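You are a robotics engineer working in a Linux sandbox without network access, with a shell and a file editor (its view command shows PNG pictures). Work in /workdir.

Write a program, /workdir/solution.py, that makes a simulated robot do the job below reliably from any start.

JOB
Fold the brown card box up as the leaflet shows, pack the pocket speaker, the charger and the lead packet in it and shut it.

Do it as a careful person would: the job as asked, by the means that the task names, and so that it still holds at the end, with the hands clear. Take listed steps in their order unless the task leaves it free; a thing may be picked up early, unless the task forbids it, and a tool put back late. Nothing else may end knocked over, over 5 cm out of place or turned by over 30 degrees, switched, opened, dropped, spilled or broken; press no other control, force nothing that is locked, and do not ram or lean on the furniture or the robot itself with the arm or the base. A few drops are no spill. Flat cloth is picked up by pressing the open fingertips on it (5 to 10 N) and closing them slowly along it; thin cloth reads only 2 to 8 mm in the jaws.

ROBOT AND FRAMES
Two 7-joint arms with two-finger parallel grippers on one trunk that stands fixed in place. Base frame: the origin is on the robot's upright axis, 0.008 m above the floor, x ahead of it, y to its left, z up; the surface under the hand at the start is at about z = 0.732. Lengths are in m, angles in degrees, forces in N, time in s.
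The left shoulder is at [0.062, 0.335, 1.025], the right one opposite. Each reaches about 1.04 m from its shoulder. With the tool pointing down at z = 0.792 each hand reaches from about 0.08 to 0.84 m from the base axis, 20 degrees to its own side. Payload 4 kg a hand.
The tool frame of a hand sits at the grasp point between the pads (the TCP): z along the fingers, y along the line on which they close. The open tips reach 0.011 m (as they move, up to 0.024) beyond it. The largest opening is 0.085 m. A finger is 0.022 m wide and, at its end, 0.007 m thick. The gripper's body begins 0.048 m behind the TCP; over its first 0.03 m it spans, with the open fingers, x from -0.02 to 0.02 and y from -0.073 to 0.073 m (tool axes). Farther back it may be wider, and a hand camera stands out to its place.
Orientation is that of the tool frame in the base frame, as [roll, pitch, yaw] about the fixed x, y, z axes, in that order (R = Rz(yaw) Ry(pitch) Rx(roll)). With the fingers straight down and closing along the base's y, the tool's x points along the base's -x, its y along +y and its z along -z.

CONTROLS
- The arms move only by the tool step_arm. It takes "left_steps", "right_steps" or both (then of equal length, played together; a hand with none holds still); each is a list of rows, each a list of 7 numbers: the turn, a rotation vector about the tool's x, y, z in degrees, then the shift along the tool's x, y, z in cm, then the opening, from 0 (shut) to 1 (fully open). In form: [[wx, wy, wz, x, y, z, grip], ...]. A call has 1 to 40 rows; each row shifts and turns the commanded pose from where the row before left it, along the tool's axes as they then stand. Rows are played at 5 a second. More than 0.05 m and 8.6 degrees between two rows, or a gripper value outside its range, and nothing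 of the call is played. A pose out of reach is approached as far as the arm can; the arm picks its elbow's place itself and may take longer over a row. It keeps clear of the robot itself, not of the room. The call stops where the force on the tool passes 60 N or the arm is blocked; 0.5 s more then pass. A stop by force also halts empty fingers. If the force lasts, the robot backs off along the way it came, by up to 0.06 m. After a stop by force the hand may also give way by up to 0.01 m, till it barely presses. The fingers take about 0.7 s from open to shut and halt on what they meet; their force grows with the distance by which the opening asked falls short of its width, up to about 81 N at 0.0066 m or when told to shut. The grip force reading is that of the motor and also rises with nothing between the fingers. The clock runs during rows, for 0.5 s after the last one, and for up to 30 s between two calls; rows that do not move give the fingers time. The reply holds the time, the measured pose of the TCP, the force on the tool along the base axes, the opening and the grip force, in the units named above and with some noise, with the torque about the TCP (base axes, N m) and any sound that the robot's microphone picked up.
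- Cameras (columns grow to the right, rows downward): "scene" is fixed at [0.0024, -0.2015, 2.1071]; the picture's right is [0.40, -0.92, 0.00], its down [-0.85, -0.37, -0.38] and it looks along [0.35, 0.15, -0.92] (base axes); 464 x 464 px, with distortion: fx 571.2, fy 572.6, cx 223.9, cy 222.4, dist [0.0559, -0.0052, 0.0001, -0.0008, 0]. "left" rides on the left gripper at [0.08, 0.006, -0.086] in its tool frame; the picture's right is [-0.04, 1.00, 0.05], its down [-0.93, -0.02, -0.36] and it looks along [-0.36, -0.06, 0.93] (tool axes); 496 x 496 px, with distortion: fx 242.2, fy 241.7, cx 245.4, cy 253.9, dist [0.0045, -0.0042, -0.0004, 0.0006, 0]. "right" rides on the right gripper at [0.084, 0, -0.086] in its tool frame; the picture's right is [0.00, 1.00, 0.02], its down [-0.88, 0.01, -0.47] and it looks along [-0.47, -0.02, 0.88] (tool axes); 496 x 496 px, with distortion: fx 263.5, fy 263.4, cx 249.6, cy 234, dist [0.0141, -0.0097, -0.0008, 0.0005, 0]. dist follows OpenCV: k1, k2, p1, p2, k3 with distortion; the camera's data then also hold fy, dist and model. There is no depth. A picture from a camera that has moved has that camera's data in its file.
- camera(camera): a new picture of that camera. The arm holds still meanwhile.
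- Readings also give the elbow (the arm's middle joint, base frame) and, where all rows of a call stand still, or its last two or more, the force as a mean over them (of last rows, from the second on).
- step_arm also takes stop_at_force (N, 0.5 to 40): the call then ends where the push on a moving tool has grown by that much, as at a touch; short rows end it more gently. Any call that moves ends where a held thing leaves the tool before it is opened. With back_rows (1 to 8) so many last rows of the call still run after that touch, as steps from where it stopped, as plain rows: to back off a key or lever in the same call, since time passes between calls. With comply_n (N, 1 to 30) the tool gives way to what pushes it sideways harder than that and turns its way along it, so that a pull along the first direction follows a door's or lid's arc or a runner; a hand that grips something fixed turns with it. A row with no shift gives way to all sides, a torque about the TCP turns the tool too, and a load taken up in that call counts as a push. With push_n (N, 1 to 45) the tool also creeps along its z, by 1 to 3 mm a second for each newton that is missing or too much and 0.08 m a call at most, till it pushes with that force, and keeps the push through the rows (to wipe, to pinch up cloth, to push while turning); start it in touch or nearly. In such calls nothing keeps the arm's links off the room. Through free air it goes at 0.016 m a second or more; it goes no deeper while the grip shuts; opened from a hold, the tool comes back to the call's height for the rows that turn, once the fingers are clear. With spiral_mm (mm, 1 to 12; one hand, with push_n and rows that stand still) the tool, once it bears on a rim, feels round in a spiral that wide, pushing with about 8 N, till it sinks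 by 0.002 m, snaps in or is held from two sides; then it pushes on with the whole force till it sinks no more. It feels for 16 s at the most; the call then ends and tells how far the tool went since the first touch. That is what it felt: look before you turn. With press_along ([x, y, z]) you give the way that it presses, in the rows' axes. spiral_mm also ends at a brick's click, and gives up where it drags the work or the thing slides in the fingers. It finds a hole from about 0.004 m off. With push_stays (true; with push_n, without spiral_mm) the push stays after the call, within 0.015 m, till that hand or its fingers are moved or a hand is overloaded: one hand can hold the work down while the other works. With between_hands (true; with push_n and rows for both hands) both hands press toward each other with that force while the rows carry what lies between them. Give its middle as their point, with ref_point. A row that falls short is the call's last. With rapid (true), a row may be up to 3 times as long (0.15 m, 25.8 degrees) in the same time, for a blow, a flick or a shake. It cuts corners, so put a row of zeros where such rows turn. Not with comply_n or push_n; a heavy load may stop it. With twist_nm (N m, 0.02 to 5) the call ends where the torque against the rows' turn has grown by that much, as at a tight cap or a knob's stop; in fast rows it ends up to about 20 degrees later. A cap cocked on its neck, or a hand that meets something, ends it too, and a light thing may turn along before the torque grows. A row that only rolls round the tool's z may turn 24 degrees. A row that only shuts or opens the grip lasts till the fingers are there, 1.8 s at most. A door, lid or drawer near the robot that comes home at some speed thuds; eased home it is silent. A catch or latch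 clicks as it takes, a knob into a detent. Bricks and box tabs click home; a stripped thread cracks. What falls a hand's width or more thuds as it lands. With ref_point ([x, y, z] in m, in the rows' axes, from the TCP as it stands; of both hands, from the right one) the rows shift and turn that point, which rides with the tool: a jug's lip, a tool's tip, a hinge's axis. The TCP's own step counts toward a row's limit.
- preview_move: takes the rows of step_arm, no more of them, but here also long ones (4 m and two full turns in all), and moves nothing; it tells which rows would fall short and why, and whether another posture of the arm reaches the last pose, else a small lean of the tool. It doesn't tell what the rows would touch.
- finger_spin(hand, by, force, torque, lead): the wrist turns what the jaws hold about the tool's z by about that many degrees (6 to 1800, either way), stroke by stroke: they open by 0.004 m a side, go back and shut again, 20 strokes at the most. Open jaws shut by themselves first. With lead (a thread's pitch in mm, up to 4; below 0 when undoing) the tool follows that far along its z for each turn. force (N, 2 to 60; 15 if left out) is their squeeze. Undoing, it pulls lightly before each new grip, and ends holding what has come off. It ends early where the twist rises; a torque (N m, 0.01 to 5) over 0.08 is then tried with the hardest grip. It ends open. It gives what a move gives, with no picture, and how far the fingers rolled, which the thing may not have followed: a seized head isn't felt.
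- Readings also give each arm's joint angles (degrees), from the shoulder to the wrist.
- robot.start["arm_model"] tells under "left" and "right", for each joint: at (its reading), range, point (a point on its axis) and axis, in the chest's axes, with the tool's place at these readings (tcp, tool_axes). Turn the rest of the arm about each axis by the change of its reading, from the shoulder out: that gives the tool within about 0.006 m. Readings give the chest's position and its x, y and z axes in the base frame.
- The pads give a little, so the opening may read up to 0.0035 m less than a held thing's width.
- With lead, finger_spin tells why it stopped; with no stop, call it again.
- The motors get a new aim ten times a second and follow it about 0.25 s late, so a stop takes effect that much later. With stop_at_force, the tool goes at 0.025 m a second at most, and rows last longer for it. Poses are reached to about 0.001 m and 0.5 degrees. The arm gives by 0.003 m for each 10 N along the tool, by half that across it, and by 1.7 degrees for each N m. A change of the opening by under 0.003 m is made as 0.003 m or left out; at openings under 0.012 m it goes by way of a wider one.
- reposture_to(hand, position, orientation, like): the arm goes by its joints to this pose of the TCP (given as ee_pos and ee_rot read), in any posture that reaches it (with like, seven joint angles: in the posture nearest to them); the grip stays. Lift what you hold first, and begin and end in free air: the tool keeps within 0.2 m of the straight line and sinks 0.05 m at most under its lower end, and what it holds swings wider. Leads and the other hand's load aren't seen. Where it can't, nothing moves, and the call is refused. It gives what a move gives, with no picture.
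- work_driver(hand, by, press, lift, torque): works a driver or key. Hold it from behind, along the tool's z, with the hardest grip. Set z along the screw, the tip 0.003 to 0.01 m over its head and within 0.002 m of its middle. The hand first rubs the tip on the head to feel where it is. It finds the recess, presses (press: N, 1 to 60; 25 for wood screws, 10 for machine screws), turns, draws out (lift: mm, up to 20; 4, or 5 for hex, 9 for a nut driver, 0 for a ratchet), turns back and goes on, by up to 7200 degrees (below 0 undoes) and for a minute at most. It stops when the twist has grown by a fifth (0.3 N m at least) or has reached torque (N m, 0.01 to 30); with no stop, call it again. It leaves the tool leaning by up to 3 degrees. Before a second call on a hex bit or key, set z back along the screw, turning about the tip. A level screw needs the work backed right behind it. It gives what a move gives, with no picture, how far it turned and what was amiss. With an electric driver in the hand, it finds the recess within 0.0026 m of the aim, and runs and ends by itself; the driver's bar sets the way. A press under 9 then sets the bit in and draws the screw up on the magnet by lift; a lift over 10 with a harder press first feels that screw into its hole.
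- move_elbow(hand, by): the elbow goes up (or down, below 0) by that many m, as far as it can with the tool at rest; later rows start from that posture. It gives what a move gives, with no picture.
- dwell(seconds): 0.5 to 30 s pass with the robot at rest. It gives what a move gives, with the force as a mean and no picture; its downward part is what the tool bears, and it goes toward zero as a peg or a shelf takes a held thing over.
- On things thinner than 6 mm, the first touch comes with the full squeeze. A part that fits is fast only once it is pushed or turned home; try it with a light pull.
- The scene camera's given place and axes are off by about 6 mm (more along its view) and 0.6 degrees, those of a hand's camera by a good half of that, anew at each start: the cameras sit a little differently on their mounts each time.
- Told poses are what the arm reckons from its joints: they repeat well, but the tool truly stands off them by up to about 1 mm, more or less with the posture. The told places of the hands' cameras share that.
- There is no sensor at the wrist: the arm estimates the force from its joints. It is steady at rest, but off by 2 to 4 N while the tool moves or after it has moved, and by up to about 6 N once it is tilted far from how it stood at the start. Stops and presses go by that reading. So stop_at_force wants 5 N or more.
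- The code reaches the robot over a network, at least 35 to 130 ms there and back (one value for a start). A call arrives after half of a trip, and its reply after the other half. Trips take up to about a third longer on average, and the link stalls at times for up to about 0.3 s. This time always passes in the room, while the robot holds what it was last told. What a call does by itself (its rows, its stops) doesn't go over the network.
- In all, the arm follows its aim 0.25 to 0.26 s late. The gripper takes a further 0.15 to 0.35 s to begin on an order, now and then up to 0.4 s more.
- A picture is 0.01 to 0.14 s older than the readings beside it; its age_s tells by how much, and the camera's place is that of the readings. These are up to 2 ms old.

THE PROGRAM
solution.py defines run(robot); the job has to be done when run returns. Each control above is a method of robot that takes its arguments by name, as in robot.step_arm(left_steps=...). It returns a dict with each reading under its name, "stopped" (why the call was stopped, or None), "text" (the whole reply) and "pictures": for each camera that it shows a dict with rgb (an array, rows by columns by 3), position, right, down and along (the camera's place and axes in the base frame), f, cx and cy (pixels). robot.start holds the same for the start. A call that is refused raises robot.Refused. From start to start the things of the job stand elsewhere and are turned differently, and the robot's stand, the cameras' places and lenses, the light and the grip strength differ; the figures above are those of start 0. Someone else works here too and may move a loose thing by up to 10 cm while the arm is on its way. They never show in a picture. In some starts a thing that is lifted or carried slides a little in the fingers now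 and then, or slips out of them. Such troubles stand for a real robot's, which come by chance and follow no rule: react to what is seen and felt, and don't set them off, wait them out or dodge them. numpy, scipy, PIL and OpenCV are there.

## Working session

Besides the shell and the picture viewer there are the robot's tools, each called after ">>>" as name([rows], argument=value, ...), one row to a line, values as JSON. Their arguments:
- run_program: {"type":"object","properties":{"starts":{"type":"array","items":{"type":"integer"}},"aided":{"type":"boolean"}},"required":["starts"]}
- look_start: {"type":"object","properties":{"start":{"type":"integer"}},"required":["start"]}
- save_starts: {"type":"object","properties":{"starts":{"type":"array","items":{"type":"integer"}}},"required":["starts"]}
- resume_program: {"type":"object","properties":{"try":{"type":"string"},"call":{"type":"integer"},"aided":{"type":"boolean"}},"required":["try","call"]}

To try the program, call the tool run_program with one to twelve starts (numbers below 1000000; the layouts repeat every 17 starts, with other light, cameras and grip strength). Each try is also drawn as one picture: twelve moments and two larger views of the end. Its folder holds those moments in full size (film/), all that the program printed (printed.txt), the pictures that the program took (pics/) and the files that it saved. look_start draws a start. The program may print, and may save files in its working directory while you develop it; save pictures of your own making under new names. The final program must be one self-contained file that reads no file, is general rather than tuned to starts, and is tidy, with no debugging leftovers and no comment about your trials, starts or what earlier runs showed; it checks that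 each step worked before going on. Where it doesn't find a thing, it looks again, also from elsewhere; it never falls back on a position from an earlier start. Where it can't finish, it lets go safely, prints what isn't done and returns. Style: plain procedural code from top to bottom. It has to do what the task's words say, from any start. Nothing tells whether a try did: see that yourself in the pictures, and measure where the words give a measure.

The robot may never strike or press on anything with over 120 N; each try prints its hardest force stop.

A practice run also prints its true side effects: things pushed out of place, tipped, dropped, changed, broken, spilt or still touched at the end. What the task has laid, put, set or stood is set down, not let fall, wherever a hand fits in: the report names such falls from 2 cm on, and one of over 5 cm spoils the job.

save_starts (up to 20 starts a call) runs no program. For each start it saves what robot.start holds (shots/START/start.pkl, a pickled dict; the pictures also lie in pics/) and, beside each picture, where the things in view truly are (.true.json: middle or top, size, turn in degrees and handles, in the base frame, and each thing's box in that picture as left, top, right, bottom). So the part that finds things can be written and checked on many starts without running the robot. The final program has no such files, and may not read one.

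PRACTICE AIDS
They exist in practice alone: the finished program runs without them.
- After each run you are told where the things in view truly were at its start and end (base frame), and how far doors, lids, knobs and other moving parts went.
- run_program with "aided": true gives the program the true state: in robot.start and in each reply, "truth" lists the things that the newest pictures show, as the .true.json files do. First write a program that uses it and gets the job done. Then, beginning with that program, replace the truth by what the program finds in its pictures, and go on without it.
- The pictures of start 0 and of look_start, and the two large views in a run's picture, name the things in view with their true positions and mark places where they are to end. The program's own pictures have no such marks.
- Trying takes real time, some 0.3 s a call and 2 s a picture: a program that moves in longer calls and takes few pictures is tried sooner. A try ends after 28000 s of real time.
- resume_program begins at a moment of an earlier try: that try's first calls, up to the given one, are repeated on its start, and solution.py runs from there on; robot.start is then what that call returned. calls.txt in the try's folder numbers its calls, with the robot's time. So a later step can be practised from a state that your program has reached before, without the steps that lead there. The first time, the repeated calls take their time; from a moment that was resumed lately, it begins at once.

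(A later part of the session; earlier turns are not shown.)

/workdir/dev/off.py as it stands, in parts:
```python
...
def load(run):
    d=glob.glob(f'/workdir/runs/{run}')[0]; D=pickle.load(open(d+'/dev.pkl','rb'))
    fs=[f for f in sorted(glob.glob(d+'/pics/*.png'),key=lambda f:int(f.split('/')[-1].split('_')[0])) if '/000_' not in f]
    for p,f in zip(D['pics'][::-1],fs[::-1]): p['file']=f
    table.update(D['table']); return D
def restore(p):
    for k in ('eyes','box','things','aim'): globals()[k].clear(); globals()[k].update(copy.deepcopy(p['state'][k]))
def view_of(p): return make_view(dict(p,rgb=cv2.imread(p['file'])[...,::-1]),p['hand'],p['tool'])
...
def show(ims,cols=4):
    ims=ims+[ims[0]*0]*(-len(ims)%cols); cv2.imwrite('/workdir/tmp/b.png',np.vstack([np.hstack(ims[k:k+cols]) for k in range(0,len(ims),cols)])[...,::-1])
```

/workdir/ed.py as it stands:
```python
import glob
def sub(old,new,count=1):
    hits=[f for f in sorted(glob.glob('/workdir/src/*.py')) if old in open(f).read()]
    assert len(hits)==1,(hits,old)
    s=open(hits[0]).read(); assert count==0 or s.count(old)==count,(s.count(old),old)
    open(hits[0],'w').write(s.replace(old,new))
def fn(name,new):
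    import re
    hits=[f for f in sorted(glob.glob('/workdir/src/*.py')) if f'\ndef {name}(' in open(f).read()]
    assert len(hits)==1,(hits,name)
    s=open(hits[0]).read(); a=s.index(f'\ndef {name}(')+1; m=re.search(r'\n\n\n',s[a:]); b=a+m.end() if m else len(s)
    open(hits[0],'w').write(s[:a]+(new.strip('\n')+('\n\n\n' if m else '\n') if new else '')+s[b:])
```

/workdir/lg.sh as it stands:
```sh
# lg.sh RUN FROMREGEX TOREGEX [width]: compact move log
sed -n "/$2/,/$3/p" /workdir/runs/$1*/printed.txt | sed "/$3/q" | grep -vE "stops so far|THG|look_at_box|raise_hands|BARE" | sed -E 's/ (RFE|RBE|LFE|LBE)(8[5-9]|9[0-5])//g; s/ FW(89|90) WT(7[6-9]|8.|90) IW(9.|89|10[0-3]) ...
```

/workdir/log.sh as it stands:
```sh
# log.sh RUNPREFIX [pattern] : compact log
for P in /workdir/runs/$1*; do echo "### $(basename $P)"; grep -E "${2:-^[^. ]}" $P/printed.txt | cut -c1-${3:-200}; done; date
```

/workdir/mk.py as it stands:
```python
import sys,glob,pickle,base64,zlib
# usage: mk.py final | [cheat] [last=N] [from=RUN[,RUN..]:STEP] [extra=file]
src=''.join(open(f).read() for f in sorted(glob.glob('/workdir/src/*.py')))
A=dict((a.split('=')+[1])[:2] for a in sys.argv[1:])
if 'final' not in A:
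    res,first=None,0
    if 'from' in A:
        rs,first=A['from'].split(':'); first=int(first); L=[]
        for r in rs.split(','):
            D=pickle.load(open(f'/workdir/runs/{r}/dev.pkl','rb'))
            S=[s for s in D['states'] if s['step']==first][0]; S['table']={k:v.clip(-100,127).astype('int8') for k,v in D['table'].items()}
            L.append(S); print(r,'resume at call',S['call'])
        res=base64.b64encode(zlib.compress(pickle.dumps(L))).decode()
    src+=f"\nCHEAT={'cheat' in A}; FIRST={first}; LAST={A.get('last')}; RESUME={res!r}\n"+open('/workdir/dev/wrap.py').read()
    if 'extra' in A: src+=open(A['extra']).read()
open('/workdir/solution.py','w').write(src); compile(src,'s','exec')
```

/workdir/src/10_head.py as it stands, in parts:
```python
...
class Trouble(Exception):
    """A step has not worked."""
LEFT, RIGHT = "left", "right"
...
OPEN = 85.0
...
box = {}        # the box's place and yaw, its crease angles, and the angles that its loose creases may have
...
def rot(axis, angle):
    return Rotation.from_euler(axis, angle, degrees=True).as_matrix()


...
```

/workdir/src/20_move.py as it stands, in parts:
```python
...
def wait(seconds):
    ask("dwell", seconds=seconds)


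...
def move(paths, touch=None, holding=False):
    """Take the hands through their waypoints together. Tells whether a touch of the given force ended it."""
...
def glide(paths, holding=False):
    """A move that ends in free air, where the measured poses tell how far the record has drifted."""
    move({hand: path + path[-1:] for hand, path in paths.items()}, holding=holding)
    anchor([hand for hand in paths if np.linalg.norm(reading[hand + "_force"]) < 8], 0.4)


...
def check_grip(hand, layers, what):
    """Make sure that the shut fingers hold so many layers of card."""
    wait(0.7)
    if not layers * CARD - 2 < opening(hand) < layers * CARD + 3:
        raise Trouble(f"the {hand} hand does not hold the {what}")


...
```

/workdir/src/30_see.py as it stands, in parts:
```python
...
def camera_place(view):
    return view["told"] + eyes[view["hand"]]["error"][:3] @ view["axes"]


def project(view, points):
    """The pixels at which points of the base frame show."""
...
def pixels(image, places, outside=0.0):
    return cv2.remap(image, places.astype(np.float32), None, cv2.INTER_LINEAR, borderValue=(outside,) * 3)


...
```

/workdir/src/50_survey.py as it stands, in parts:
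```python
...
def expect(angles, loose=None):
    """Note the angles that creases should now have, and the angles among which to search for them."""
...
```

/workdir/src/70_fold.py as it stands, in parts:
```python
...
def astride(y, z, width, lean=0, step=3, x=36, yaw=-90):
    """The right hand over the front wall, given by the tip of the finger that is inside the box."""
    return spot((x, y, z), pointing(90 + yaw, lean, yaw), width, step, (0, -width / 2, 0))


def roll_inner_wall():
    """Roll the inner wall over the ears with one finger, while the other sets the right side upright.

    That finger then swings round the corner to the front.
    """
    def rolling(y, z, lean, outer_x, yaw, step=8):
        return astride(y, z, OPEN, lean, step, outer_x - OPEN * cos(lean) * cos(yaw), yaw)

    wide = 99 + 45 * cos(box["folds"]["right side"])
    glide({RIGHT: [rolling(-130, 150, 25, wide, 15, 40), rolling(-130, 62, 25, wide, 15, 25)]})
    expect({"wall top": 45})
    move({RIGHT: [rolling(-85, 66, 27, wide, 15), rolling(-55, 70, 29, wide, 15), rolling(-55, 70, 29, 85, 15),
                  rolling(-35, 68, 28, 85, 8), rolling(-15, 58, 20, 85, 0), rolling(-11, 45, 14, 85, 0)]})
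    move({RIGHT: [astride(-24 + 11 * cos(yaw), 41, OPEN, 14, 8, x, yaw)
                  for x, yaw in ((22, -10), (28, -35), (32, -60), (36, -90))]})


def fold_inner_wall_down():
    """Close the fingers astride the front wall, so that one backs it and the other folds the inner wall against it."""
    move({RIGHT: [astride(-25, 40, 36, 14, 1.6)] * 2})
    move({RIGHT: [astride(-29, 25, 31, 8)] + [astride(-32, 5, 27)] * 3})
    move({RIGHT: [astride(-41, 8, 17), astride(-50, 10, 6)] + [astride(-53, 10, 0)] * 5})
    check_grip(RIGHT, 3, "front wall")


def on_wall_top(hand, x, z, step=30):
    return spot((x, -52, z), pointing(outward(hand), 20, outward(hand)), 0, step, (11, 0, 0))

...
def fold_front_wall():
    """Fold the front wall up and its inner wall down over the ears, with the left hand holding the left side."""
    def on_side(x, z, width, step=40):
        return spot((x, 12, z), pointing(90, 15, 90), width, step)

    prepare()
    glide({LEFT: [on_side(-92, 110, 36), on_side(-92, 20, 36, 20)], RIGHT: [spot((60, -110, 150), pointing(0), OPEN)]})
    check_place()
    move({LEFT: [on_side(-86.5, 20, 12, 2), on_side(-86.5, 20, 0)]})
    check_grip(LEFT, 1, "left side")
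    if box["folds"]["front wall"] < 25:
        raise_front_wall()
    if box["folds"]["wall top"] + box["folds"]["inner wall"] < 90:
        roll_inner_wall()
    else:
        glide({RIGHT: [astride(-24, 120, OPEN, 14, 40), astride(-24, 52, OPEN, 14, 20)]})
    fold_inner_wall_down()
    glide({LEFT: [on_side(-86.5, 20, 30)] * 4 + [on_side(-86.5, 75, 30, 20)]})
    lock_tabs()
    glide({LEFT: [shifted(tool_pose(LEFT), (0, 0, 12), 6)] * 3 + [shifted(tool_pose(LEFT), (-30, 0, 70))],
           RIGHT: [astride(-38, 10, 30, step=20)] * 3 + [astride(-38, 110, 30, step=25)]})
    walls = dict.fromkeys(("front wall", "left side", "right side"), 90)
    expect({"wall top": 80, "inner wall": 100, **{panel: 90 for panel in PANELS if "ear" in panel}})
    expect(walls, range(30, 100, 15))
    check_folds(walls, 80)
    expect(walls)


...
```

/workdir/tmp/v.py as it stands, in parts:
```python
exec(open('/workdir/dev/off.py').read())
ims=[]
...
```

```bash
cd /workdir; mkdir -p keep && cp -r src keep/src_083; ./log.sh 083 '^(>>|[a-z]|St|Tr|The)' 130 | grep -v 'click, click\|^>>.*held thing left'; cat src/30_see.py
```

```text
### 083_start137
The box is folded, packed and shut.
### 083_start141
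the arm stopped: stopped in row 4 (left hand): the held thing left the tool; the commanded pose is now the measured one; trying ag
The box is folded, packed and shut.
### 083_start148
The box is folded, packed and shut.
### 083_start150
The box is folded, packed and shut.
### 083_start152
The box is folded, packed and shut.
### 083_start153
The box is folded, packed and shut.
### 083_start157
The box is folded, packed and shut.
### 083_start160
The box is folded, packed and shut.
### 083_start161
The box is folded, packed and shut.
### 083_start162
The box is folded, packed and shut.
### 083_start163
The box is folded, packed and shut.
### 083_start164
The box is folded, packed and shut.
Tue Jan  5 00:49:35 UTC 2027
# ---------------------------------------------------------------- pictures

def make_view(picture, hand, tool):
    """A hand camera's picture, white-balanced on the grey fingers, with its geometry."""
    view = {"hand": hand, "tool": tool, "size": picture["rgb"].shape[0], "told": np.array(picture["position"]) * 1000,
            "axes": np.array([picture["right"], picture["down"], picture["along"]]),
            "focal": vec(picture["f"], picture.get("fy", picture["f"])), "middle": vec(picture["cx"], picture["cy"]),
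            "dist": picture.get("dist", np.zeros(5)), "rgb": picture["rgb"].astype(np.float32)}
    view["fingers"] = finger_mask(view)
    if eyes[hand]["gain"] is None:
        grey = np.median(view["rgb"][ndimage.binary_erosion(view["fingers"], iterations=14)], axis=0) + 1
        eyes[hand]["gain"] = np.clip(grey[1] / grey, 0.75, 1.3).astype(np.float32)
    view["rgb"] = np.minimum(view["rgb"] * eyes[hand]["gain"], 255 * eyes[hand]["gain"].min())
    red, blue, _ = hues(cv2.GaussianBlur(view["rgb"], (0, 0), 1))
    brown = (red > 0.03) & (red - blue > 0.18) & (red - blue < 0.55 + 3 * red)
    view["card"] = (brown.astype(np.float32) - (red < GREENS[0])) * ~view["fingers"]
    view["red"] = red
    return view


def hues(rgb):
    """Redness, blueness and brightness, each as a logarithm."""
    logs = np.log(np.maximum(rgb, 0) + 4)
    return logs[..., 0] - logs[..., 1], logs[..., 2] - logs[..., 1], logs[..., 1]


def camera_place(view):
    return view["told"] + eyes[view["hand"]]["error"][:3] @ view["axes"]


def project(view, points):
    """The pixels at which points of the base frame show."""
    axes = Rotation.from_rotvec(eyes[view["hand"]]["error"][3:], degrees=True).as_matrix() @ view["axes"]
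    local = (points - camera_place(view)) @ axes.T
    depth = np.maximum(local[..., 2], 5)
    x, y = local[..., 0] / depth, local[..., 1] / depth
    k1, k2, p1, p2 = view["dist"][:4]
    r2 = np.minimum(x * x + y * y, 3)
    radial = 1 + k1 * r2 + k2 * r2 * r2 + 2 * (p1 * y + p2 * x)
    return np.stack([x * radial + p2 * r2, y * radial + p1 * r2], axis=-1) * view["focal"] + view["middle"]


def pixels(image, places, outside=0.0):
    return cv2.remap(image, places.astype(np.float32), None, cv2.INTER_LINEAR, borderValue=(outside,) * 3)


def outline_mask(view, solids):
    """The pixels that convex solids cover, each given by its corners in the base frame."""
    mask = np.zeros((view["size"], view["size"]), np.uint8)
    for corners in solids:
        hull = cv2.convexHull(np.round(project(view, corners) * 16).astype(np.int32))
        cv2.fillConvexPoly(mask, hull, 1, shift=4)
    return mask > 0


def finger_mask(view):
    """The pixels that the camera's own gripper covers."""
    place, axes, width = view["tool"]
    tip, gap = tip_length(width), width / 2
    parts = [(11, [(gap, tip), (gap + 13, tip - 5), (gap + 14, tip - 47), (gap, tip - 47)]),
             (17, [(gap + 2, tip - 40), (gap + 31, tip - 40), (66 + gap / 4, -63), (60, -80), (7, -80)]),
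             (21, [(0, -45), (22, -45), (45, -70), (0, -80)])]
    solids = [np.array([(x, way * y, z) for x in (-half, half) for y, z in profile]) @ axes.T + place
              for half, profile in parts for way in (-1, 1)]
    return ndimage.binary_dilation(outline_mask(view, solids), iterations=8)


def ground(middle, reach, step, height=0.0):
    """A square grid of points at a height over the table; rows run along x and columns along y."""
    offsets = np.arange(-reach, reach + step / 2, step)
    x, y = np.meshgrid(middle[0] + offsets, middle[1] + offsets, indexing="ij")
    return np.dstack([x, y, np.full_like(x, box["at"][2] + height, float)])


def box_mask(view, folds):
    return outline_mask(view, [to_base(np.vstack([corners + normal * CARD / 2, corners - normal * CARD / 2]))
                               for corners, normal in panel_shapes(folds).values()])


# ---------------------------------------------------------------- finding the box

def search_box(views, middle, reach, yaws):
    """Put the box where its outline matches the card in the pictures best."""
    step, half = 5, 300
    best = (-np.inf, *box["at"][:2], box["yaw"])
    maps = [pixels(view["card"], project(view, ground(middle, reach + half, step))) for view in views]
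    for yaw in yaws:
        set_box(*middle[:2], yaw)
        score = 0
        for view, seen in zip(views, maps):
            eye = camera_place(view) - box["at"]
            shape = np.zeros((2 * half // step + 1,) * 2, np.float32)
            for corners, _ in panel_shapes(box["folds"]).values():
                corners = to_base(corners) - box["at"]
                shadow = eye + (corners - eye) * eye[2] / np.maximum(eye[2] - corners[:, 2:], 20)
                cv2.fillPoly(shape, [np.round((shadow[:, 1::-1] + half) / step * 16).astype(np.int32)], 1, shift=4)
            near = cv2.dilate(shape, np.ones((9, 9)))
            score = score + cv2.matchTemplate(seen, 2 * shape - near, cv2.TM_CCORR)
        row, column = np.unravel_index(score.argmax(), score.shape)
        best = max(best, (score.max(), middle[0] - reach + row * step, middle[1] - reach + column * step, yaw))
    set_box(*best[1:])


def search_fold(views, panel, angles):
    """Set a crease to the angle at which the box covers the card in the pictures best."""
    def score(angle):
        folds = {**box["folds"], panel: angle}
        covered = [view["card"][box_mask(view, folds) & ~view["fingers"]] for view in views]
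        return sum(card.sum() - 0.5 * np.sum(card == 0) for card in covered) - abs(angle - box["folds"][panel])

    box["folds"][panel] = float(max(angles, key=score))


def outline_points(view):
    """Points along the box's outline in a picture: their panels, flat places, pixels and outward ways."""
    panels, points, alongs, outs = [], [], [], []
    for index, (name, (axes, shift)) in enumerate(panel_poses(box["folds"]).items()):
        eye = (to_box(camera_place(view)) - shift) @ axes
        corners = np.array([(x, y, CARD / 2) for x, y in PANELS[name][3]])
        for start, end in zip(corners, np.roll(corners, -1, axis=0)):
            length = np.linalg.norm(end - start)
            along = (end - start) / length
            out = vec(along[1], -along[0], 0)
            face = vec(0, 0, -np.sign((eye - start) @ out * (eye - start)[2]))
            for distance in np.arange(length / 2 % 3, length, 3):
                panels.append(index)
                points.append(start + along * distance + face * CARD / 2)
                alongs.append(along)
                outs.append(out + face)
    panels, points = np.array(panels), np.array(points)
    places, ahead, outside = (project(view, folded(panels, points + step)) for step in (0, alongs, outs))
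    ways = (ahead - places)[:, ::-1] * (1, -1)
    ways *= np.sign((ways * (outside - places)).sum(axis=1, keepdims=True))
    ways /= np.linalg.norm(ways, axis=1, keepdims=True) + 1e-9
    covered = (box_mask(view, box["folds"]) | view["fingers"]).astype(np.float32)
    free = pixels(covered, places[:, None] + ways[:, None] * vec(2.5, 4, 6, 8)[:, None], 1).max(axis=1) < 0.5
    return panels[free], points[free], places[free], ways[free]


def find_edges(view, span):
    """The outline's points, each moved to the nearest edge of card within a span, and which of them have one."""
    panels, points, places, ways = outline_points(view)
    if not len(points):
        return panels, points, places, ways, np.zeros(0, bool)
    offsets = np.arange(-span - 3, span + 3.1, 0.25)
    lines = places[:, None] + ways[:, None] * offsets[:, None]
    card = pixels(view["card"], lines)
    fall = -ndimage.gaussian_filter1d(pixels(view["rgb"], lines)[..., 0], 3, axis=1, order=1)[:, 12:-12]
    fall *= (card[:, :-24] > 0.5) & (card[:, 24:] < -0.5)
    places = places + ways * offsets[12 + fall.argmax(axis=1), None]
    return panels, points, places, ways, fall.max(axis=1) > 0.3


def fit_box(views, loose=(), calibrate=False):
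    """Fit the box's pose, its loose creases and, if asked, the cameras' mounting errors to the pictures.

    Gives the share of the outline that then lies on an edge.
    """
    def misses(values):
        set_box(*values[:3])
        box["folds"].update(zip(loose, values[3:]))
        for hand, error in zip(HANDS, values[3 + len(loose):].reshape(-1, 6)):
            eyes[hand]["error"] = error
        return np.concatenate([((project(view, folded(panels, points)) - places) * ways).sum(axis=1)[found]
                               for view, (panels, points, places, ways, found) in zip(views, edges)])

    start = vec(*box_pose(), *[box["folds"][panel] for panel in loose], *np.zeros(12 * calibrate))
    weights = vec(0.05, 0.05, 0.1, *[0.15] * len(loose), *[0.6, 0.6, 0.6, 5, 5, 5] * 2 * calibrate)
    leeway = vec(*[np.inf] * 3, *[12] * len(loose), *[np.inf] * 12 * calibrate)
    values = start
    for span in (14, 8, 4, 2.5):
        edges = [find_edges(view, span) for view in views]
        values = least_squares(lambda trial: np.append(misses(trial), (trial - start) * weights), values,
                               bounds=(start - leeway, start + leeway), loss="cauchy", f_scale=span / 3, max_nfev=12).x
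        close = np.abs(misses(values)) < 1.5
    return close.sum() / max(60, sum(len(edge[0]) for edge in edges))


def locate_box(views):
    """Measure the box's pose and its loose creases, searching around where it was. Tells whether it was found."""
    pose, folds = box_pose(), dict(box["folds"])
    halfway = {panel: np.median(angles) for panel, angles in box["loose"].items()}
    results = []
    for guess, searches in (({}, [(0, 0)]), ({}, [(130, 40)]), (halfway, [(150, 40), (40, 10)]),
                            ({}, [(250, 180), (40, 10)])):
        box["folds"].update(guess)
        for reach, turn in searches:
            if reach:
                search_box(views, box_pose(), reach, box["yaw"] + np.arange(-turn, turn + 1, 5))
            for panel, angles in box["loose"].items():
                search_fold(views, panel, angles)
        results.append((fit_box(views, list(box["loose"])), box_pose(), box["folds"]))
        set_box(*pose)
        box["folds"] = dict(folds)
        if results[-1][0] > 0.75:
            break
    share, pose, folds = max(results, key=lambda result: result[0])
    if share > 0.45:
        set_box(*pose)
        box["folds"] = folds
    return share > 0.45
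```

View /workdir/runs/083_start162/film.png

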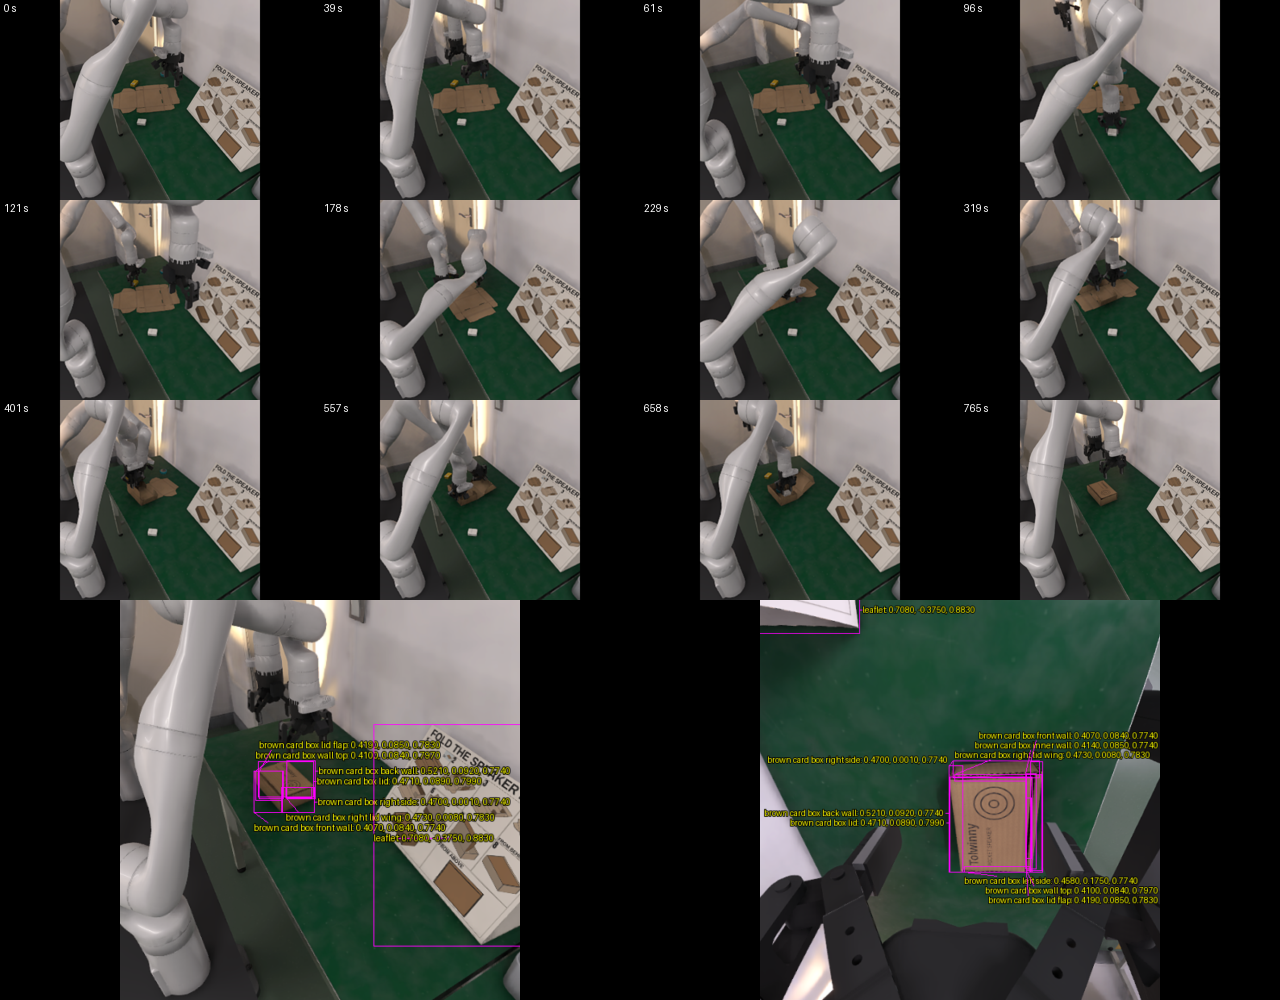

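```bash
cd /workdir && ls runs/083_start162/film | head -20; python3 - <<'EOF'
from PIL import Image
import glob
fs=sorted(glob.glob('runs/083_start162/film/*'))
print([Image.open(f).size for f in fs[:2]+fs[-2:]])
EOF
cat dev/off.py | head -40; python3 - <<'EOF'
import pickle
D=pickle.load(open('/workdir/runs/083_start162/dev.pkl','rb'))
for p in D['pics'][:8]: print(p['call'],p['hand'],p['truth'].get('leaflet'))
EOF
```

```text
00_0s.png
01_39s.png
02_61s.png
03_96s.png
04_121s.png
05_178s.png
06_229s.png
07_319s.png
08_401s.png
09_557s.png
10_658s.png
11_765s.png
[(640, 400), (640, 400), (640, 400), (640, 400)]
import pickle,glob,time,sys
for f in sorted(glob.glob('/workdir/src/*.py')): exec(compile(open(f).read(),f,'exec'))
np.set_printoptions(suppress=True,precision=2,linewidth=200)
def survey_data(f):
    D=pickle.load(open(f,'rb'))
    for h in HANDS: eyes[h]=dict(gain=None,error=np.zeros(6))
    V={}
    for p in D['pics']: V.setdefault(p['tag'],[]).append(make_view(p,p['hand'],(*p['tool'],85)))
    box.update(at=vec(0,0,np.mean(D['z'])),yaw=0,folds=dict.fromkeys(PANELS,0.),loose={})
    return D,V
SV=sorted(glob.glob('/workdir/runs/*/survey.pkl'))
def calibrated(f):
    D,V=survey_data(f); c=pickle.load(open('/workdir/tmp/cal.pkl','rb'))[f]; box.update(at=c[0]['at'],yaw=c[0]['yaw'])
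    for h in HANDS: eyes[h]['error']=c[1][h]
    return D,V
import copy
def load(run):
    d=glob.glob(f'/workdir/runs/{run}')[0]; D=pickle.load(open(d+'/dev.pkl','rb'))
    fs=[f for f in sorted(glob.glob(d+'/pics/*.png'),key=lambda f:int(f.split('/')[-1].split('_')[0])) if '/000_' not in f]
    for p,f in zip(D['pics'][::-1],fs[::-1]): p['file']=f
    table.update(D['table']); return D
def restore(p):
    for k in ('eyes','box','things','aim'): globals()[k].clear(); globals()[k].update(copy.deepcopy(p['state'][k]))
def view_of(p): return make_view(dict(p,rgb=cv2.imread(p['file'])[...,::-1]),p['hand'],p['tool'])
def draw(v,size=400,gain=1.3):
    im=(v['rgb']*gain).clip(0,255).astype(np.uint8)
    for c,_ in panel_shapes(box['folds']).values(): cv2.polylines(im,[np.round(project(v,to_base(c))*16).astype(np.int32)],True,(255,0,255),1,cv2.LINE_AA,4)
    return cv2.resize(im,(size,size),interpolation=cv2.INTER_AREA)
def show(ims,cols=4):
    ims=ims+[ims[0]*0]*(-len(ims)%cols); cv2.imwrite('/workdir/tmp/b.png',np.vstack([np.hstack(ims[k:k+cols]) for k in range(0,len(ims),cols)])[...,::-1])
5 left {'name': 'leaflet', 'centre': [0.708, -0.375, 0.883], 'size': [0.42, 0.193, 0.265], 'yaw': -95.0, 'tilt': 0, 'foot_top_z': [0.75, 1.015]}
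6 right {'name': 'leaflet', 'centre': [0.708, -0.375, 0.883], 'size': [0.42, 0.193, 0.265], 'yaw': -95.0, 'tilt': 0, 'foot_top_z': [0.75, 1.015]}
8 left {'name': 'leaflet', 'centre': [0.708, -0.375, 0.883], 'size': [0.42, 0.193, 0.265], 'yaw': -95.0, 'tilt': 0, 'foot_top_z': [0.75, 1.015]}
9 right {'name': 'leaflet', 'centre': [0.708, -0.375, 0.883], 'size': [0.42, 0.193, 0.265], 'yaw': -95.0, 'tilt': 0, 'foot_top_z': [0.75, 1.015]}
11 left {'name': 'leaflet', 'centre': [0.708, -0.375, 0.883], 'size': [0.42, 0.193, 0.265], 'yaw': -95.0, 'tilt': 0, 'foot_top_z': [0.75, 1.015]}
12 right {'name': 'leaflet', 'centre': [0.708, -0.375, 0.883], 'size': [0.42, 0.193, 0.265], 'yaw': -95.0, 'tilt': 0, 'foot_top_z': [0.75, 1.015]}
17 left {'name': 'leaflet', 'centre': [0.708, -0.375, 0.883], 'size': [0.42, 0.193, 0.265], 'yaw': -95.0, 'tilt': 0, 'foot_top_z': [0.75, 1.015]}
18 right {'name': 'leaflet', 'centre': [0.708, -0.375, 0.883], 'size': [0.42, 0.193, 0.265], 'yaw': -95.0, 'tilt': 0, 'foot_top_z': [0.75, 1.015]}
```

```bash
cd /workdir && cat > tmp/leaf.py <<'EOF'
exec(open('/workdir/dev/off.py').read())
ims=[]; seen=set()
for d in sorted(glob.glob('runs/083*')+glob.glob('runs/081*'),reverse=True):
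    n=int(d.split('start')[1])
    if n%17 in seen: continue
    seen.add(n%17); D=load(d.split('/')[1]); best=(0,None)
    T=[p['truth']['leaflet'] for p in D['pics'] if p['truth'].get('leaflet')][0]
    u,w=np.meshgrid(np.linspace(-.5,.5,330),np.linspace(.5,-.5,260))
    P=np.dstack([u*420,w*193,w*265])@rot('z',T['yaw']).T+np.array(T['centre'])*1000
    acc=np.zeros((260,330,3)); q=np.zeros((260,330))
    for p in D['pics'][:60]:
        restore(p); v=view_of(p); px=project(v,P)
        ok=(pixels((~v['fingers']).astype(np.float32),px)>.9)&(((P-camera_place(v))@v['axes'][2])>50)
        res=np.minimum(np.linalg.norm(np.gradient(px,axis=0),axis=2),np.linalg.norm(np.gradient(px,axis=1),axis=2))
        s=ok*np.mean(ok*np.minimum(res,1)); m=s>q; acc[m]=pixels(v['rgb'],px)[m]; q[m]=s[m]
    im=acc.clip(0,255).astype(np.uint8); cv2.putText(im,str(n%17),(290,250),0,.7,(255,0,0),2); ims.append(im)
show(ims,5)
EOF
python3 tmp/leaf.py
```

```text
(no output)
```

View /workdir/tmp/b.png

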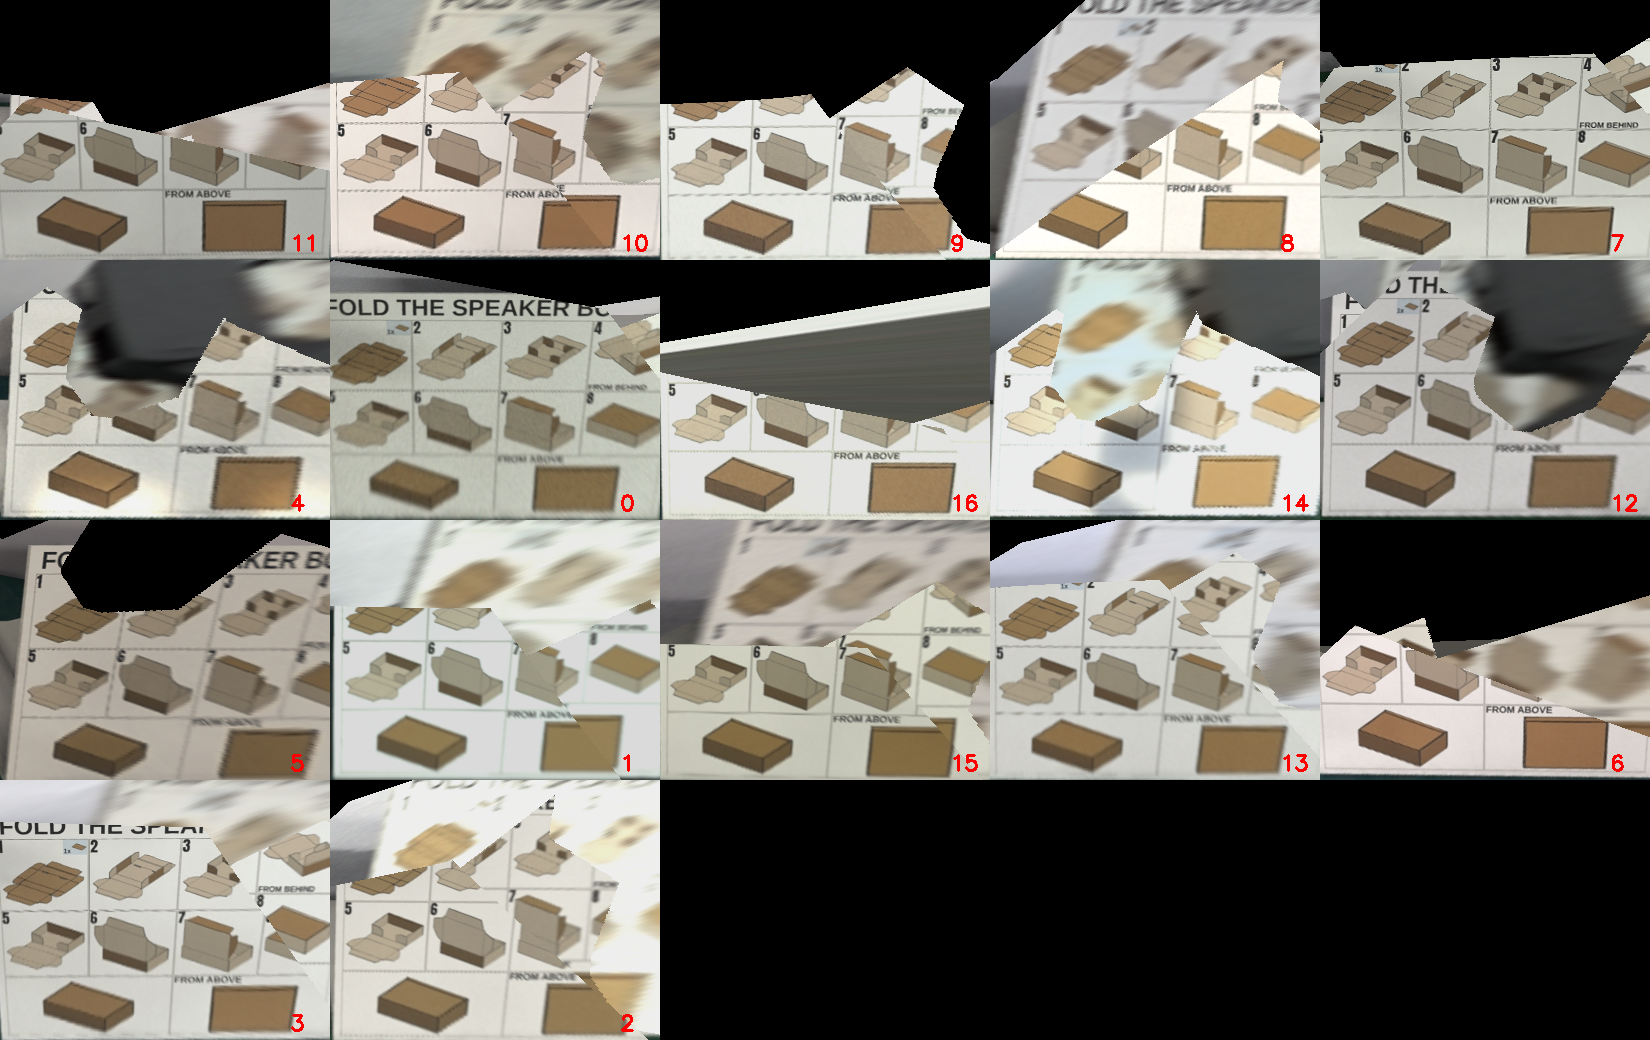

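```bash
cd /workdir; cat > tmp/x.py <<'EOF'

_lock = lock_tabs
_n = [0]
def lock_tabs():
    _n[0] += 1
    if _n[0] == 1:
        wait(20)
        raise Trouble("forced")
    _lock()
EOF
cat > tmp/e.py <<'EOF'
from ed import *
sub('''    if box["folds"]["wall top"] + box["folds"]["inner wall"] < 90:
        roll_inner_wall()
    else:
        glide({RIGHT: [astride(-24, 120, OPEN, 14, 40), astride(-24, 52, OPEN, 14, 20)]})
''','''    roll_inner_wall()
''')
EOF
PYTHONPATH=. python3 tmp/e.py; python3 mk.py from=083_start150,083_start161:6 last=7 extra=tmp/x.py
```

```text
083_start150 resume at call 160
083_start161 resume at call 160
```

>>> resume_program(try="083_start150", call=160, aided=true)

```text
start 150: the program ran to its end; ended at 684 s after 206 calls; force stops 2, the hardest at 61 N; side effects: none; picture: runs/084_start150/film.png
truly, at the start (base frame, m): brown card box middle [0.548, -0.146, 0.742], turned -83.0 degrees; pocket speaker middle [0.374, 0.043, 0.75], turned 81.0 degrees; brown card box inside top [0.55, -0.145, 0.743], turned -83.0 degrees; charger middle [0.539, 0.088, 0.75], turned 34.0 degrees; lead packet middle [0.424, -0.332, 0.749], turned 0.0 degrees; brown card box left side middle [0.535, -0.037, 0.742], turned to 0.0 degrees (shut 90.0, open 0.0); brown card box left back ear middle [0.613, -0.028, 0.742], turned to 0.0 degrees (shut 90.0, open 0.0); brown card box left front ear middle [0.454, -0.047, 0.742], turned to -0.0 degrees (shut 90.0, open 0.0); brown card box right front ear middle [0.479, -0.263, 0.742], turned to -0.0 degrees (shut 90.0, open 0.0); brown card box left lid wing middle [0.691, -0.03, 0.742], turned to 0.0 degrees (shut 90.0, open 0.0); brown card box right side middle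 [0.561, -0.254, 0.742], turned to 0.0 degrees (shut 90.0, open 0.0); leaflet middle [0.589, -0.573, 0.873], turned -106.0 degrees; brown card box inner wall middle [0.418, -0.161, 0.742], turned to 0.0 degrees (shut 90.0, open 0.0); brown card box wall top middle [0.443, -0.158, 0.742], turned to -0.0 degrees (shut 90.0, open 0.0); brown card box front wall middle [0.469, -0.155, 0.742], turned to -0.0 degrees (shut 90.0, open 0.0); brown card box right back ear middle [0.639, -0.245, 0.742], turned to 0.0 degrees (shut 90.0, open 0.0)
truly, at the end (base frame, m): brown card box middle [0.497, 0.132, 0.742], turned -103.0 degrees; pocket speaker middle [0.45, 0.319, 0.75], turned 81.0 degrees; brown card box inside top [0.498, 0.132, 0.743], turned -103.0 degrees; charger middle [0.724, 0.24, 0.75], turned 37.0 degrees; lead packet middle [0.424, -0.332, 0.749], turned 0.0 degrees; brown card box right front ear middle [0.427, 0.063, 0.778], turned to 90.6 degrees (shut 90.0, open 0.0); brown card box inner wall middle [0.423, 0.149, 0.803], turned to 45.0 degrees (shut 90.0, open 0.0); brown card box left back ear middle [0.564, 0.184, 0.768], turned to 88.4 degrees (shut 90.0, open 0.0); brown card box left side middle [0.517, 0.22, 0.764], turned to 79.9 degrees (shut 90.0, open 0.0); brown card box wall top middle [0.414, 0.151, 0.781], turned to 20.8 degrees (shut 90.0, open 0.0); brown card box right side middle [0.474, 0.032, 0.757], turned to 43.9 degrees (shut 90.0, open 0.0); brown card box right back ear middle [0.53, 0.037, 0.776], turned to 89.0 degrees (shut 90.0, open 0.0); brown card box left front ear middle [0.458, 0.205, 0.769], turned to 89.5 degrees (shut 90.0, open 0.0); brown card box front wall middle [0.428, 0.148, 0.76], turned to 52.1 degrees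 (shut 90.0, open 0.0); brown card box back wall middle [0.574, 0.115, 0.742], turned to 0.0 degrees (shut 90.0, open 0.0); brown card box left lid wing middle [0.67, 0.194, 0.742], turned to 0.7 degrees (shut 90.0, open 0.0)
truly, parts that move: brown card box left side turns from 90 (shut) to 0 (open) degrees: 0 at the start, 0 to 135.1 on the way, 79.9 at the end; brown card box left back ear turns from 90 (shut) to 0 (open) degrees: 0 at the start, -1.7 to 151.2 on the way, 88.4 at the end; brown card box left front ear turns from 90 (shut) to 0 (open) degrees: -0 at the start, -1.7 to 154.7 on the way, 89.5 at the end; brown card box right front ear turns from 90 (shut) to 0 (open) degrees: -0 at the start, -2.3 to 154.8 on the way, 90.6 at the end; brown card box left lid wing turns from 90 (shut) to 0 (open) degrees: 0 at the start, 0 to 0.7 on the way, 0.7 at the end; brown card box right side turns from 90 (shut) to 0 (open) degrees: 0 at the start, 0 to 135.5 on the way, 43.9 at the end; brown card box inner wall turns from 90 (shut) to 0 (open) degrees: 0 at the start, -1.5 to 124.7 on the way, 45 at the end; brown card box wall top turns from 90 (shut) to 0 (open) degrees: -0 at the start, -0 to 58.5 on the way, 20.8 at the end
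```

```bash
cd /workdir && ./lg.sh 084_start150 'step 6' 'step 7' 165 | sed -n '14,50p'
```

```text
181 340 roll:1246 R[72 -120 44] e[0 0 0] F[0 1 3] w85.0/0 | FW50 WT5 IW22 RS74 err[-0.7 -1.9 0.2 0.3]
182 345 roll:1248 R[45 -13 37] e[-1 2 -2] F[4 -8 9] w85.0/4 | FW91 WT23 IW78 RS91 err[-1.5 2.1 0.2 1.3]
183 348 roll:1250 R[34 -63 34] e[2 -3 -3] F[-1 2 3] w85.0/1 | FW88 WT18 IW89 RS80 err[0.3 -2.0 0.2 0.3]
184 352 fold:1256 R[36 -42 36] e[0 0 -1] F[-3 -1 2] w36.9/4 | FW88 WT15 IW99 RS82 err[0.4 -1.0 0.2 0.3]
185 355 fold:1257 R[36 -44 26] e[0 -1 -21] F[3 -11 43] w29.3/14 | FW91 WT30 IW111 RS84 err[0.4 -1.0 0.2 0.3]
186 358 fold:1258 R[35 -54 22] e[0 0 -12] F[2 -7 24] w9.7/53 | FW91 WT53 IW125 RS87 err[-0.6 -0.9 0.2 0.3]
188 362 fold:1301 L[-87 12 75] e[0 0 0] F[-1 0 1] w30.0/0 R[35 -53 22] e[1 0 -12] F[1 -6 23] w9.1/49 | FW91 WT57 IW122 RS88 err[-0.6 0.1 0.2 0.3]
forced; trying again
190 386 let:349 L[-87 28 135] e[0 0 0] F[-1 0 0] w50.0/0 R[36 -51 84] e[0 -1 -2] F[0 0 0] w29.3/2 | FW84 WT39 IW91 BW1 RS87 LS87 err[0.9 -12.0 41.2 -0.7] t11
>> 192 ['heard: thud']
LOC 194 [0.76] 459 -23 274 err[-0.0 -1.5 0.2 0.1] t0 FW56/77 WT45/33 IW12/71 RS72/80 LS81/80 0.3s
195 395 fold:1293 L[-92 12 20] e[0 0 0] F[-2 1 1] w35.9/0 R[60 -109 150] e[0 -1 0] F[0 0 1] w85.0/0 | FW51 WT33 IW71 RS80 LS80 err[-0.0 -1.5 0.2 0.1]
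198 397 fold:1295 L[-86 12 20] e[0 0 0] F[-1 2 1] w2.9/79 | FW51 WT33 IW71 RS80 err[-0.1 -2.5 0.2 0.1]
200 402 roll:1246 R[77 -120 44] e[-1 0 0] F[-1 0 3] w85.0/0 | FW51 WT33 IW71 RS80 err[-0.1 -2.5 0.2 0.1]
201 407 roll:1248 R[45 -11 35] e[-1 0 0] F[1 -2 4] w85.0/2 | FW51 WT33 IW71 RS92 err[-1.0 -0.4 0.2 1.1]
202 410 roll:1250 R[52 -69 28] e[-16 4 3] F[25 -6 3] w85.0/3 L[-104 15 20] e[16 -3 0] F[-25 2 8] w6.8/83 | FW39 WT33 IW71 RS80 LS92 err[-24.3 -18.8 0.2 -13.9]
203 414 fold:1256 R[58 -51 30] e[-21 8 6] F[33 -12 -2] w36.9/6 L[-116 24 20] e[28 -12 0] F[-33 8 9] w4.0/80 | FW69 WT28 IW61 RS58 RFE101 LS92 err[-32.9 1.8 0.2 -5.9]
>> 204 ['stopped in row 10 (right hand): the force on the tool passed its limit at 61 N (the readings are from after the stop); the commanded pose is now the measure
204 417 fold:1257 R[59 -49 26] e[0 0 0] F[4 0 3] w26.4/1 | FW75 WT25 IW58 RS46 RFE111 LS92 err[-33.8 3.9 0.2 -4.9]
the arm stopped: stopped in row 10 (right hand): the force on the tool passed its limit at 61 N (the readings are from after the stop); the commanded pose is now the
205 420 let:349 L[-113 40 78] e[-2 0 0] F[-2 1 2] w22.8/0 R[58 -50 88] e[0 0 0] F[-1 0 1] w46.7/0 | FW49 WT26 IW58 RS64 LS80 err[-31.7 4.7 0.2 -3.9]
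LOC 209 [0.68, 0.9] 463 9 270 err[-0.5 -1.5 0.2 0.4] t0 FW48/49 WT45/26 IW19/58 RS64/64 LS78/80 0.9s
210 429 fold:1293 L[-91 11 19] e[-1 1 1] F[-1 0 2] w35.9/0 R[60 -110 150] e[1 0 0] F[1 1 3] w85.0/0 | FW49 WT26 IW58 RS64 LS80 err[-0.5 -1.5 0.2 0.4]
213 432 fold:1295 L[-86 12 20] e[-1 0 0] F[-1 1 2] w2.9/79 | FW49 WT26 IW58 RS64 err[0.5 -0.5 0.2 0.4]
215 437 roll:1246 R[81 -121 44] e[0 1 0] F[1 0 3] w85.0/0 | FW49 WT26 IW58 RS64 err[0.5 -0.5 0.2 0.4]
216 442 roll:1248 R[45 -13 36] e[-1 1 -1] F[4 -3 5] w85.0/0 | FW52 WT30 IW66 RS92 err[-0.5 2.5 0.2 1.4]
217 445 roll:1250 R[52 -69 29] e[-16 4 2] F[27 -7 2] w85.0/0 L[-105 16 20] e[17 -4 0] F[-27 2 5] w7.2/82 | FW41 WT30 IW66 RS80 LS92 LW1 err[-24.4 -16.6 0.2 -13.6]
>> 218 ['stopped in row 18 (right hand): the held thing left the tool; the commanded pose is now the measured one']
219 450 fold:1256 R[47 -46 32] e[-10 3 4] F[18 -4 -2] w35.9/2 L[-130 30 21] e[10 -4 -1] F[-19 5 4] w3.2/80 | FW68 WT28 IW60 RS56 RFE100 LS92 LW1 err[-45.5 9.2 2.2 -4
220 453 fold:1257 R[47 -46 18] e[-10 0 -13] F[24 -9 31] w27.6/7 L[-131 30 20] e[11 -4 0] F[-19 6 2] w3.2/80 | FW74 WT26 IW54 RS34 RFE109 LS92 LW1 err[-46.5 9.2 0.2 -
221 460 fold:1258 R[45 -52 14] e[-9 -1 -4] F[17 -3 11] w3.6/41 L[-133 29 21] e[13 -4 -1] F[-23 0 8] w3.2/79 | FW78 WT11 IW22 RS23 LS92 LW1 err[-49.5 9.2 0.2 -4.6]
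the right hand does not hold the front wall; trying again
223 465 let:349 L[-129 44 80] e[-1 0 -1] F[-2 1 1] w22.8/0 R[44 -52 74] e[0 0 0] F[-1 0 1] w23.9/0 | FW51 WT20 IW42 RS44 LS80 LW1 err[-49.6 10.2 0.2 -4.6]
LOC 227 [0.23, 0.89] 476 57 265 err[-0.9 -2.1 0.2 0.1] t0 FW45/51 WT45/20 IW24/42 RS45/44 LS81/80 0.7s
228 474 hover:927 R[463 -36 334] e[-1 1 1] F[-2 1 1] w85.0/0 | FW51 WT20 IW42 RS44 LS80 LW1 err[-0.9 -2.1 0.2 0.1]
229 476 hover:931 L[-158 79 150] e[-1 1 0] F[-2 0 0] w85.0/0 | FW51 WT20 IW42 RS44 LS80 LW1 err[-0.9 -2.1 0.2 0.1]
231 477 hover:931 L[-160 81 55] e[0 0 0] F[-1 0 0] w85.0/0 | FW51 WT20 IW42 RS44 LS80 LW1 err[-0.9 -2.1 0.2 0.1]
```

```bash
cd /workdir && grep -h 'fold_inner_wall_down' runs/08[13]*/printed.txt | awk 'NR%3==2' | cut -c1-95 | sed 's/.*R\[/R[/' | tr '\n' ';'; cat > tmp/e.py <<'EOF'
from ed import *
sub('''    roll_inner_wall()
    fold_inner_wall_down()
''','''    if box["folds"]["wall top"] < 50:
        roll_inner_wall()
    else:
        push_front_wall_up()
    fold_inner_wall_down()
''')
sub('''def fold_inner_wall_down():''','''def push_front_wall_up():
    """Set a front wall that has sprung out upright with one finger, and bring the other over its bent inner wall."""
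    glide({RIGHT: [astride(-30, 130, OPEN, 28, 40), astride(-30, 70, OPEN, 28, 20)]})
    move({RIGHT: [astride(16, 82, OPEN, 28, 5), astride(-20, 62, 43, 28)]})


def fold_inner_wall_down():''')
sub('''    check_grip(RIGHT, 3, "front wall")


def on_wall_top''','''    check_grip(RIGHT, 3, "front wall")
    expect({"wall top": 60})


def on_wall_top''')
EOF
PYTHONPATH=. python3 tmp/e.py; python3 mk.py from=083_start150,083_start161:6 last=7 extra=tmp/x.py
```

```text
R[35 -46 11] e[1 1 -6] F[-0 -4 8] w26.5/4 | FW90 WT97 IW57 ;R[35 -45 10] e[1 -1 -5] F[0 -4 6] w28.5/3 | FW91 WT98 IW54 ;R[33 -43 21] e[3 -2 -16] F[2 -5 21] w30.7/10 | FW91 WT30 IW;R[36 -45 7] e[0 -0 -2] F[1 1 2] w27.6/5 | FW89 WT97 IW58 RS;R[35 -43 9] e[1 -2 -3] F[-0 2 5] w28.4/1 | FW90 WT98 IW59 R;R[35 -44 11] e[1 -1 -6] F[-1 -1 7] w27.3/2 | FW91 WT98 IW54;R[32 -37 25] e[3 -8 -20] F[1 2 22] w33.1/10 | FW89 WT43 IW1;R[35 -44 8] e[1 -1 -3] F[1 -1 4] w27.7/2 | FW90 WT98 IW56 R;R[33 -45 12] e[3 -1 -7] F[0 -3 9] w27.7/3 | FW90 WT98 IW53 ;R[35 -45 9] e[1 -0 -4] F[1 -2 8] w27.3/5 | FW90 WT31 IW122 ;R[35 -43 7] e[1 -2 -2] F[1 -0 5] w26.8/1 | FW90 WT98 IW58 R;R[34 -45 27] e[2 -1 -23] F[6 -8 39] w24.4/56 | FW90 WT27 IW;R[36 -44 23] e[0 -2 -18] F[4 -7 31] w28.0/11 | FW91 WT34 IW;R[35 -45 21] e[1 -1 -15] F[2 -5 33] w29.3/12 | FW91 WT38 IW;R[36 -44 8] e[-0 -1 -3] F[-1 1 4] w26.6/1 | FW91 WT98 IW57 ;R[36 -47 6] e[0 1 -1] F[1 -2 1] w28.2/5 | FW89 WT39 IW114 R;R[35 -44 9] e[1 -2 -4] F[-1 -4 6] w27.5/2 | FW89 WT39 IW115;R[34 -44 10] e[2 -2 -5] F[1 -0 7] w27.9/2 | FW91 WT98 IW54 ;R[37 -45 7] e[-1 -1 -2] F[1 -1 2] w26.4/3 | FW89 WT97 IW59 ;R[34 -41 22] e[2 -4 -17] F[2 -2 27] w30.9/11 | FW91 WT37 IW;R[34 -45 11] e[2 -1 -6] F[-1 -2 8] w25.7/3 | FW90 WT98 IW57;R[35 -45 9] e[1 -1 -4] F[-0 0 5] w27.6/2 | FW89 WT97 IW57 R;083_start150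 resume at call 160
083_start161 resume at call 160
```

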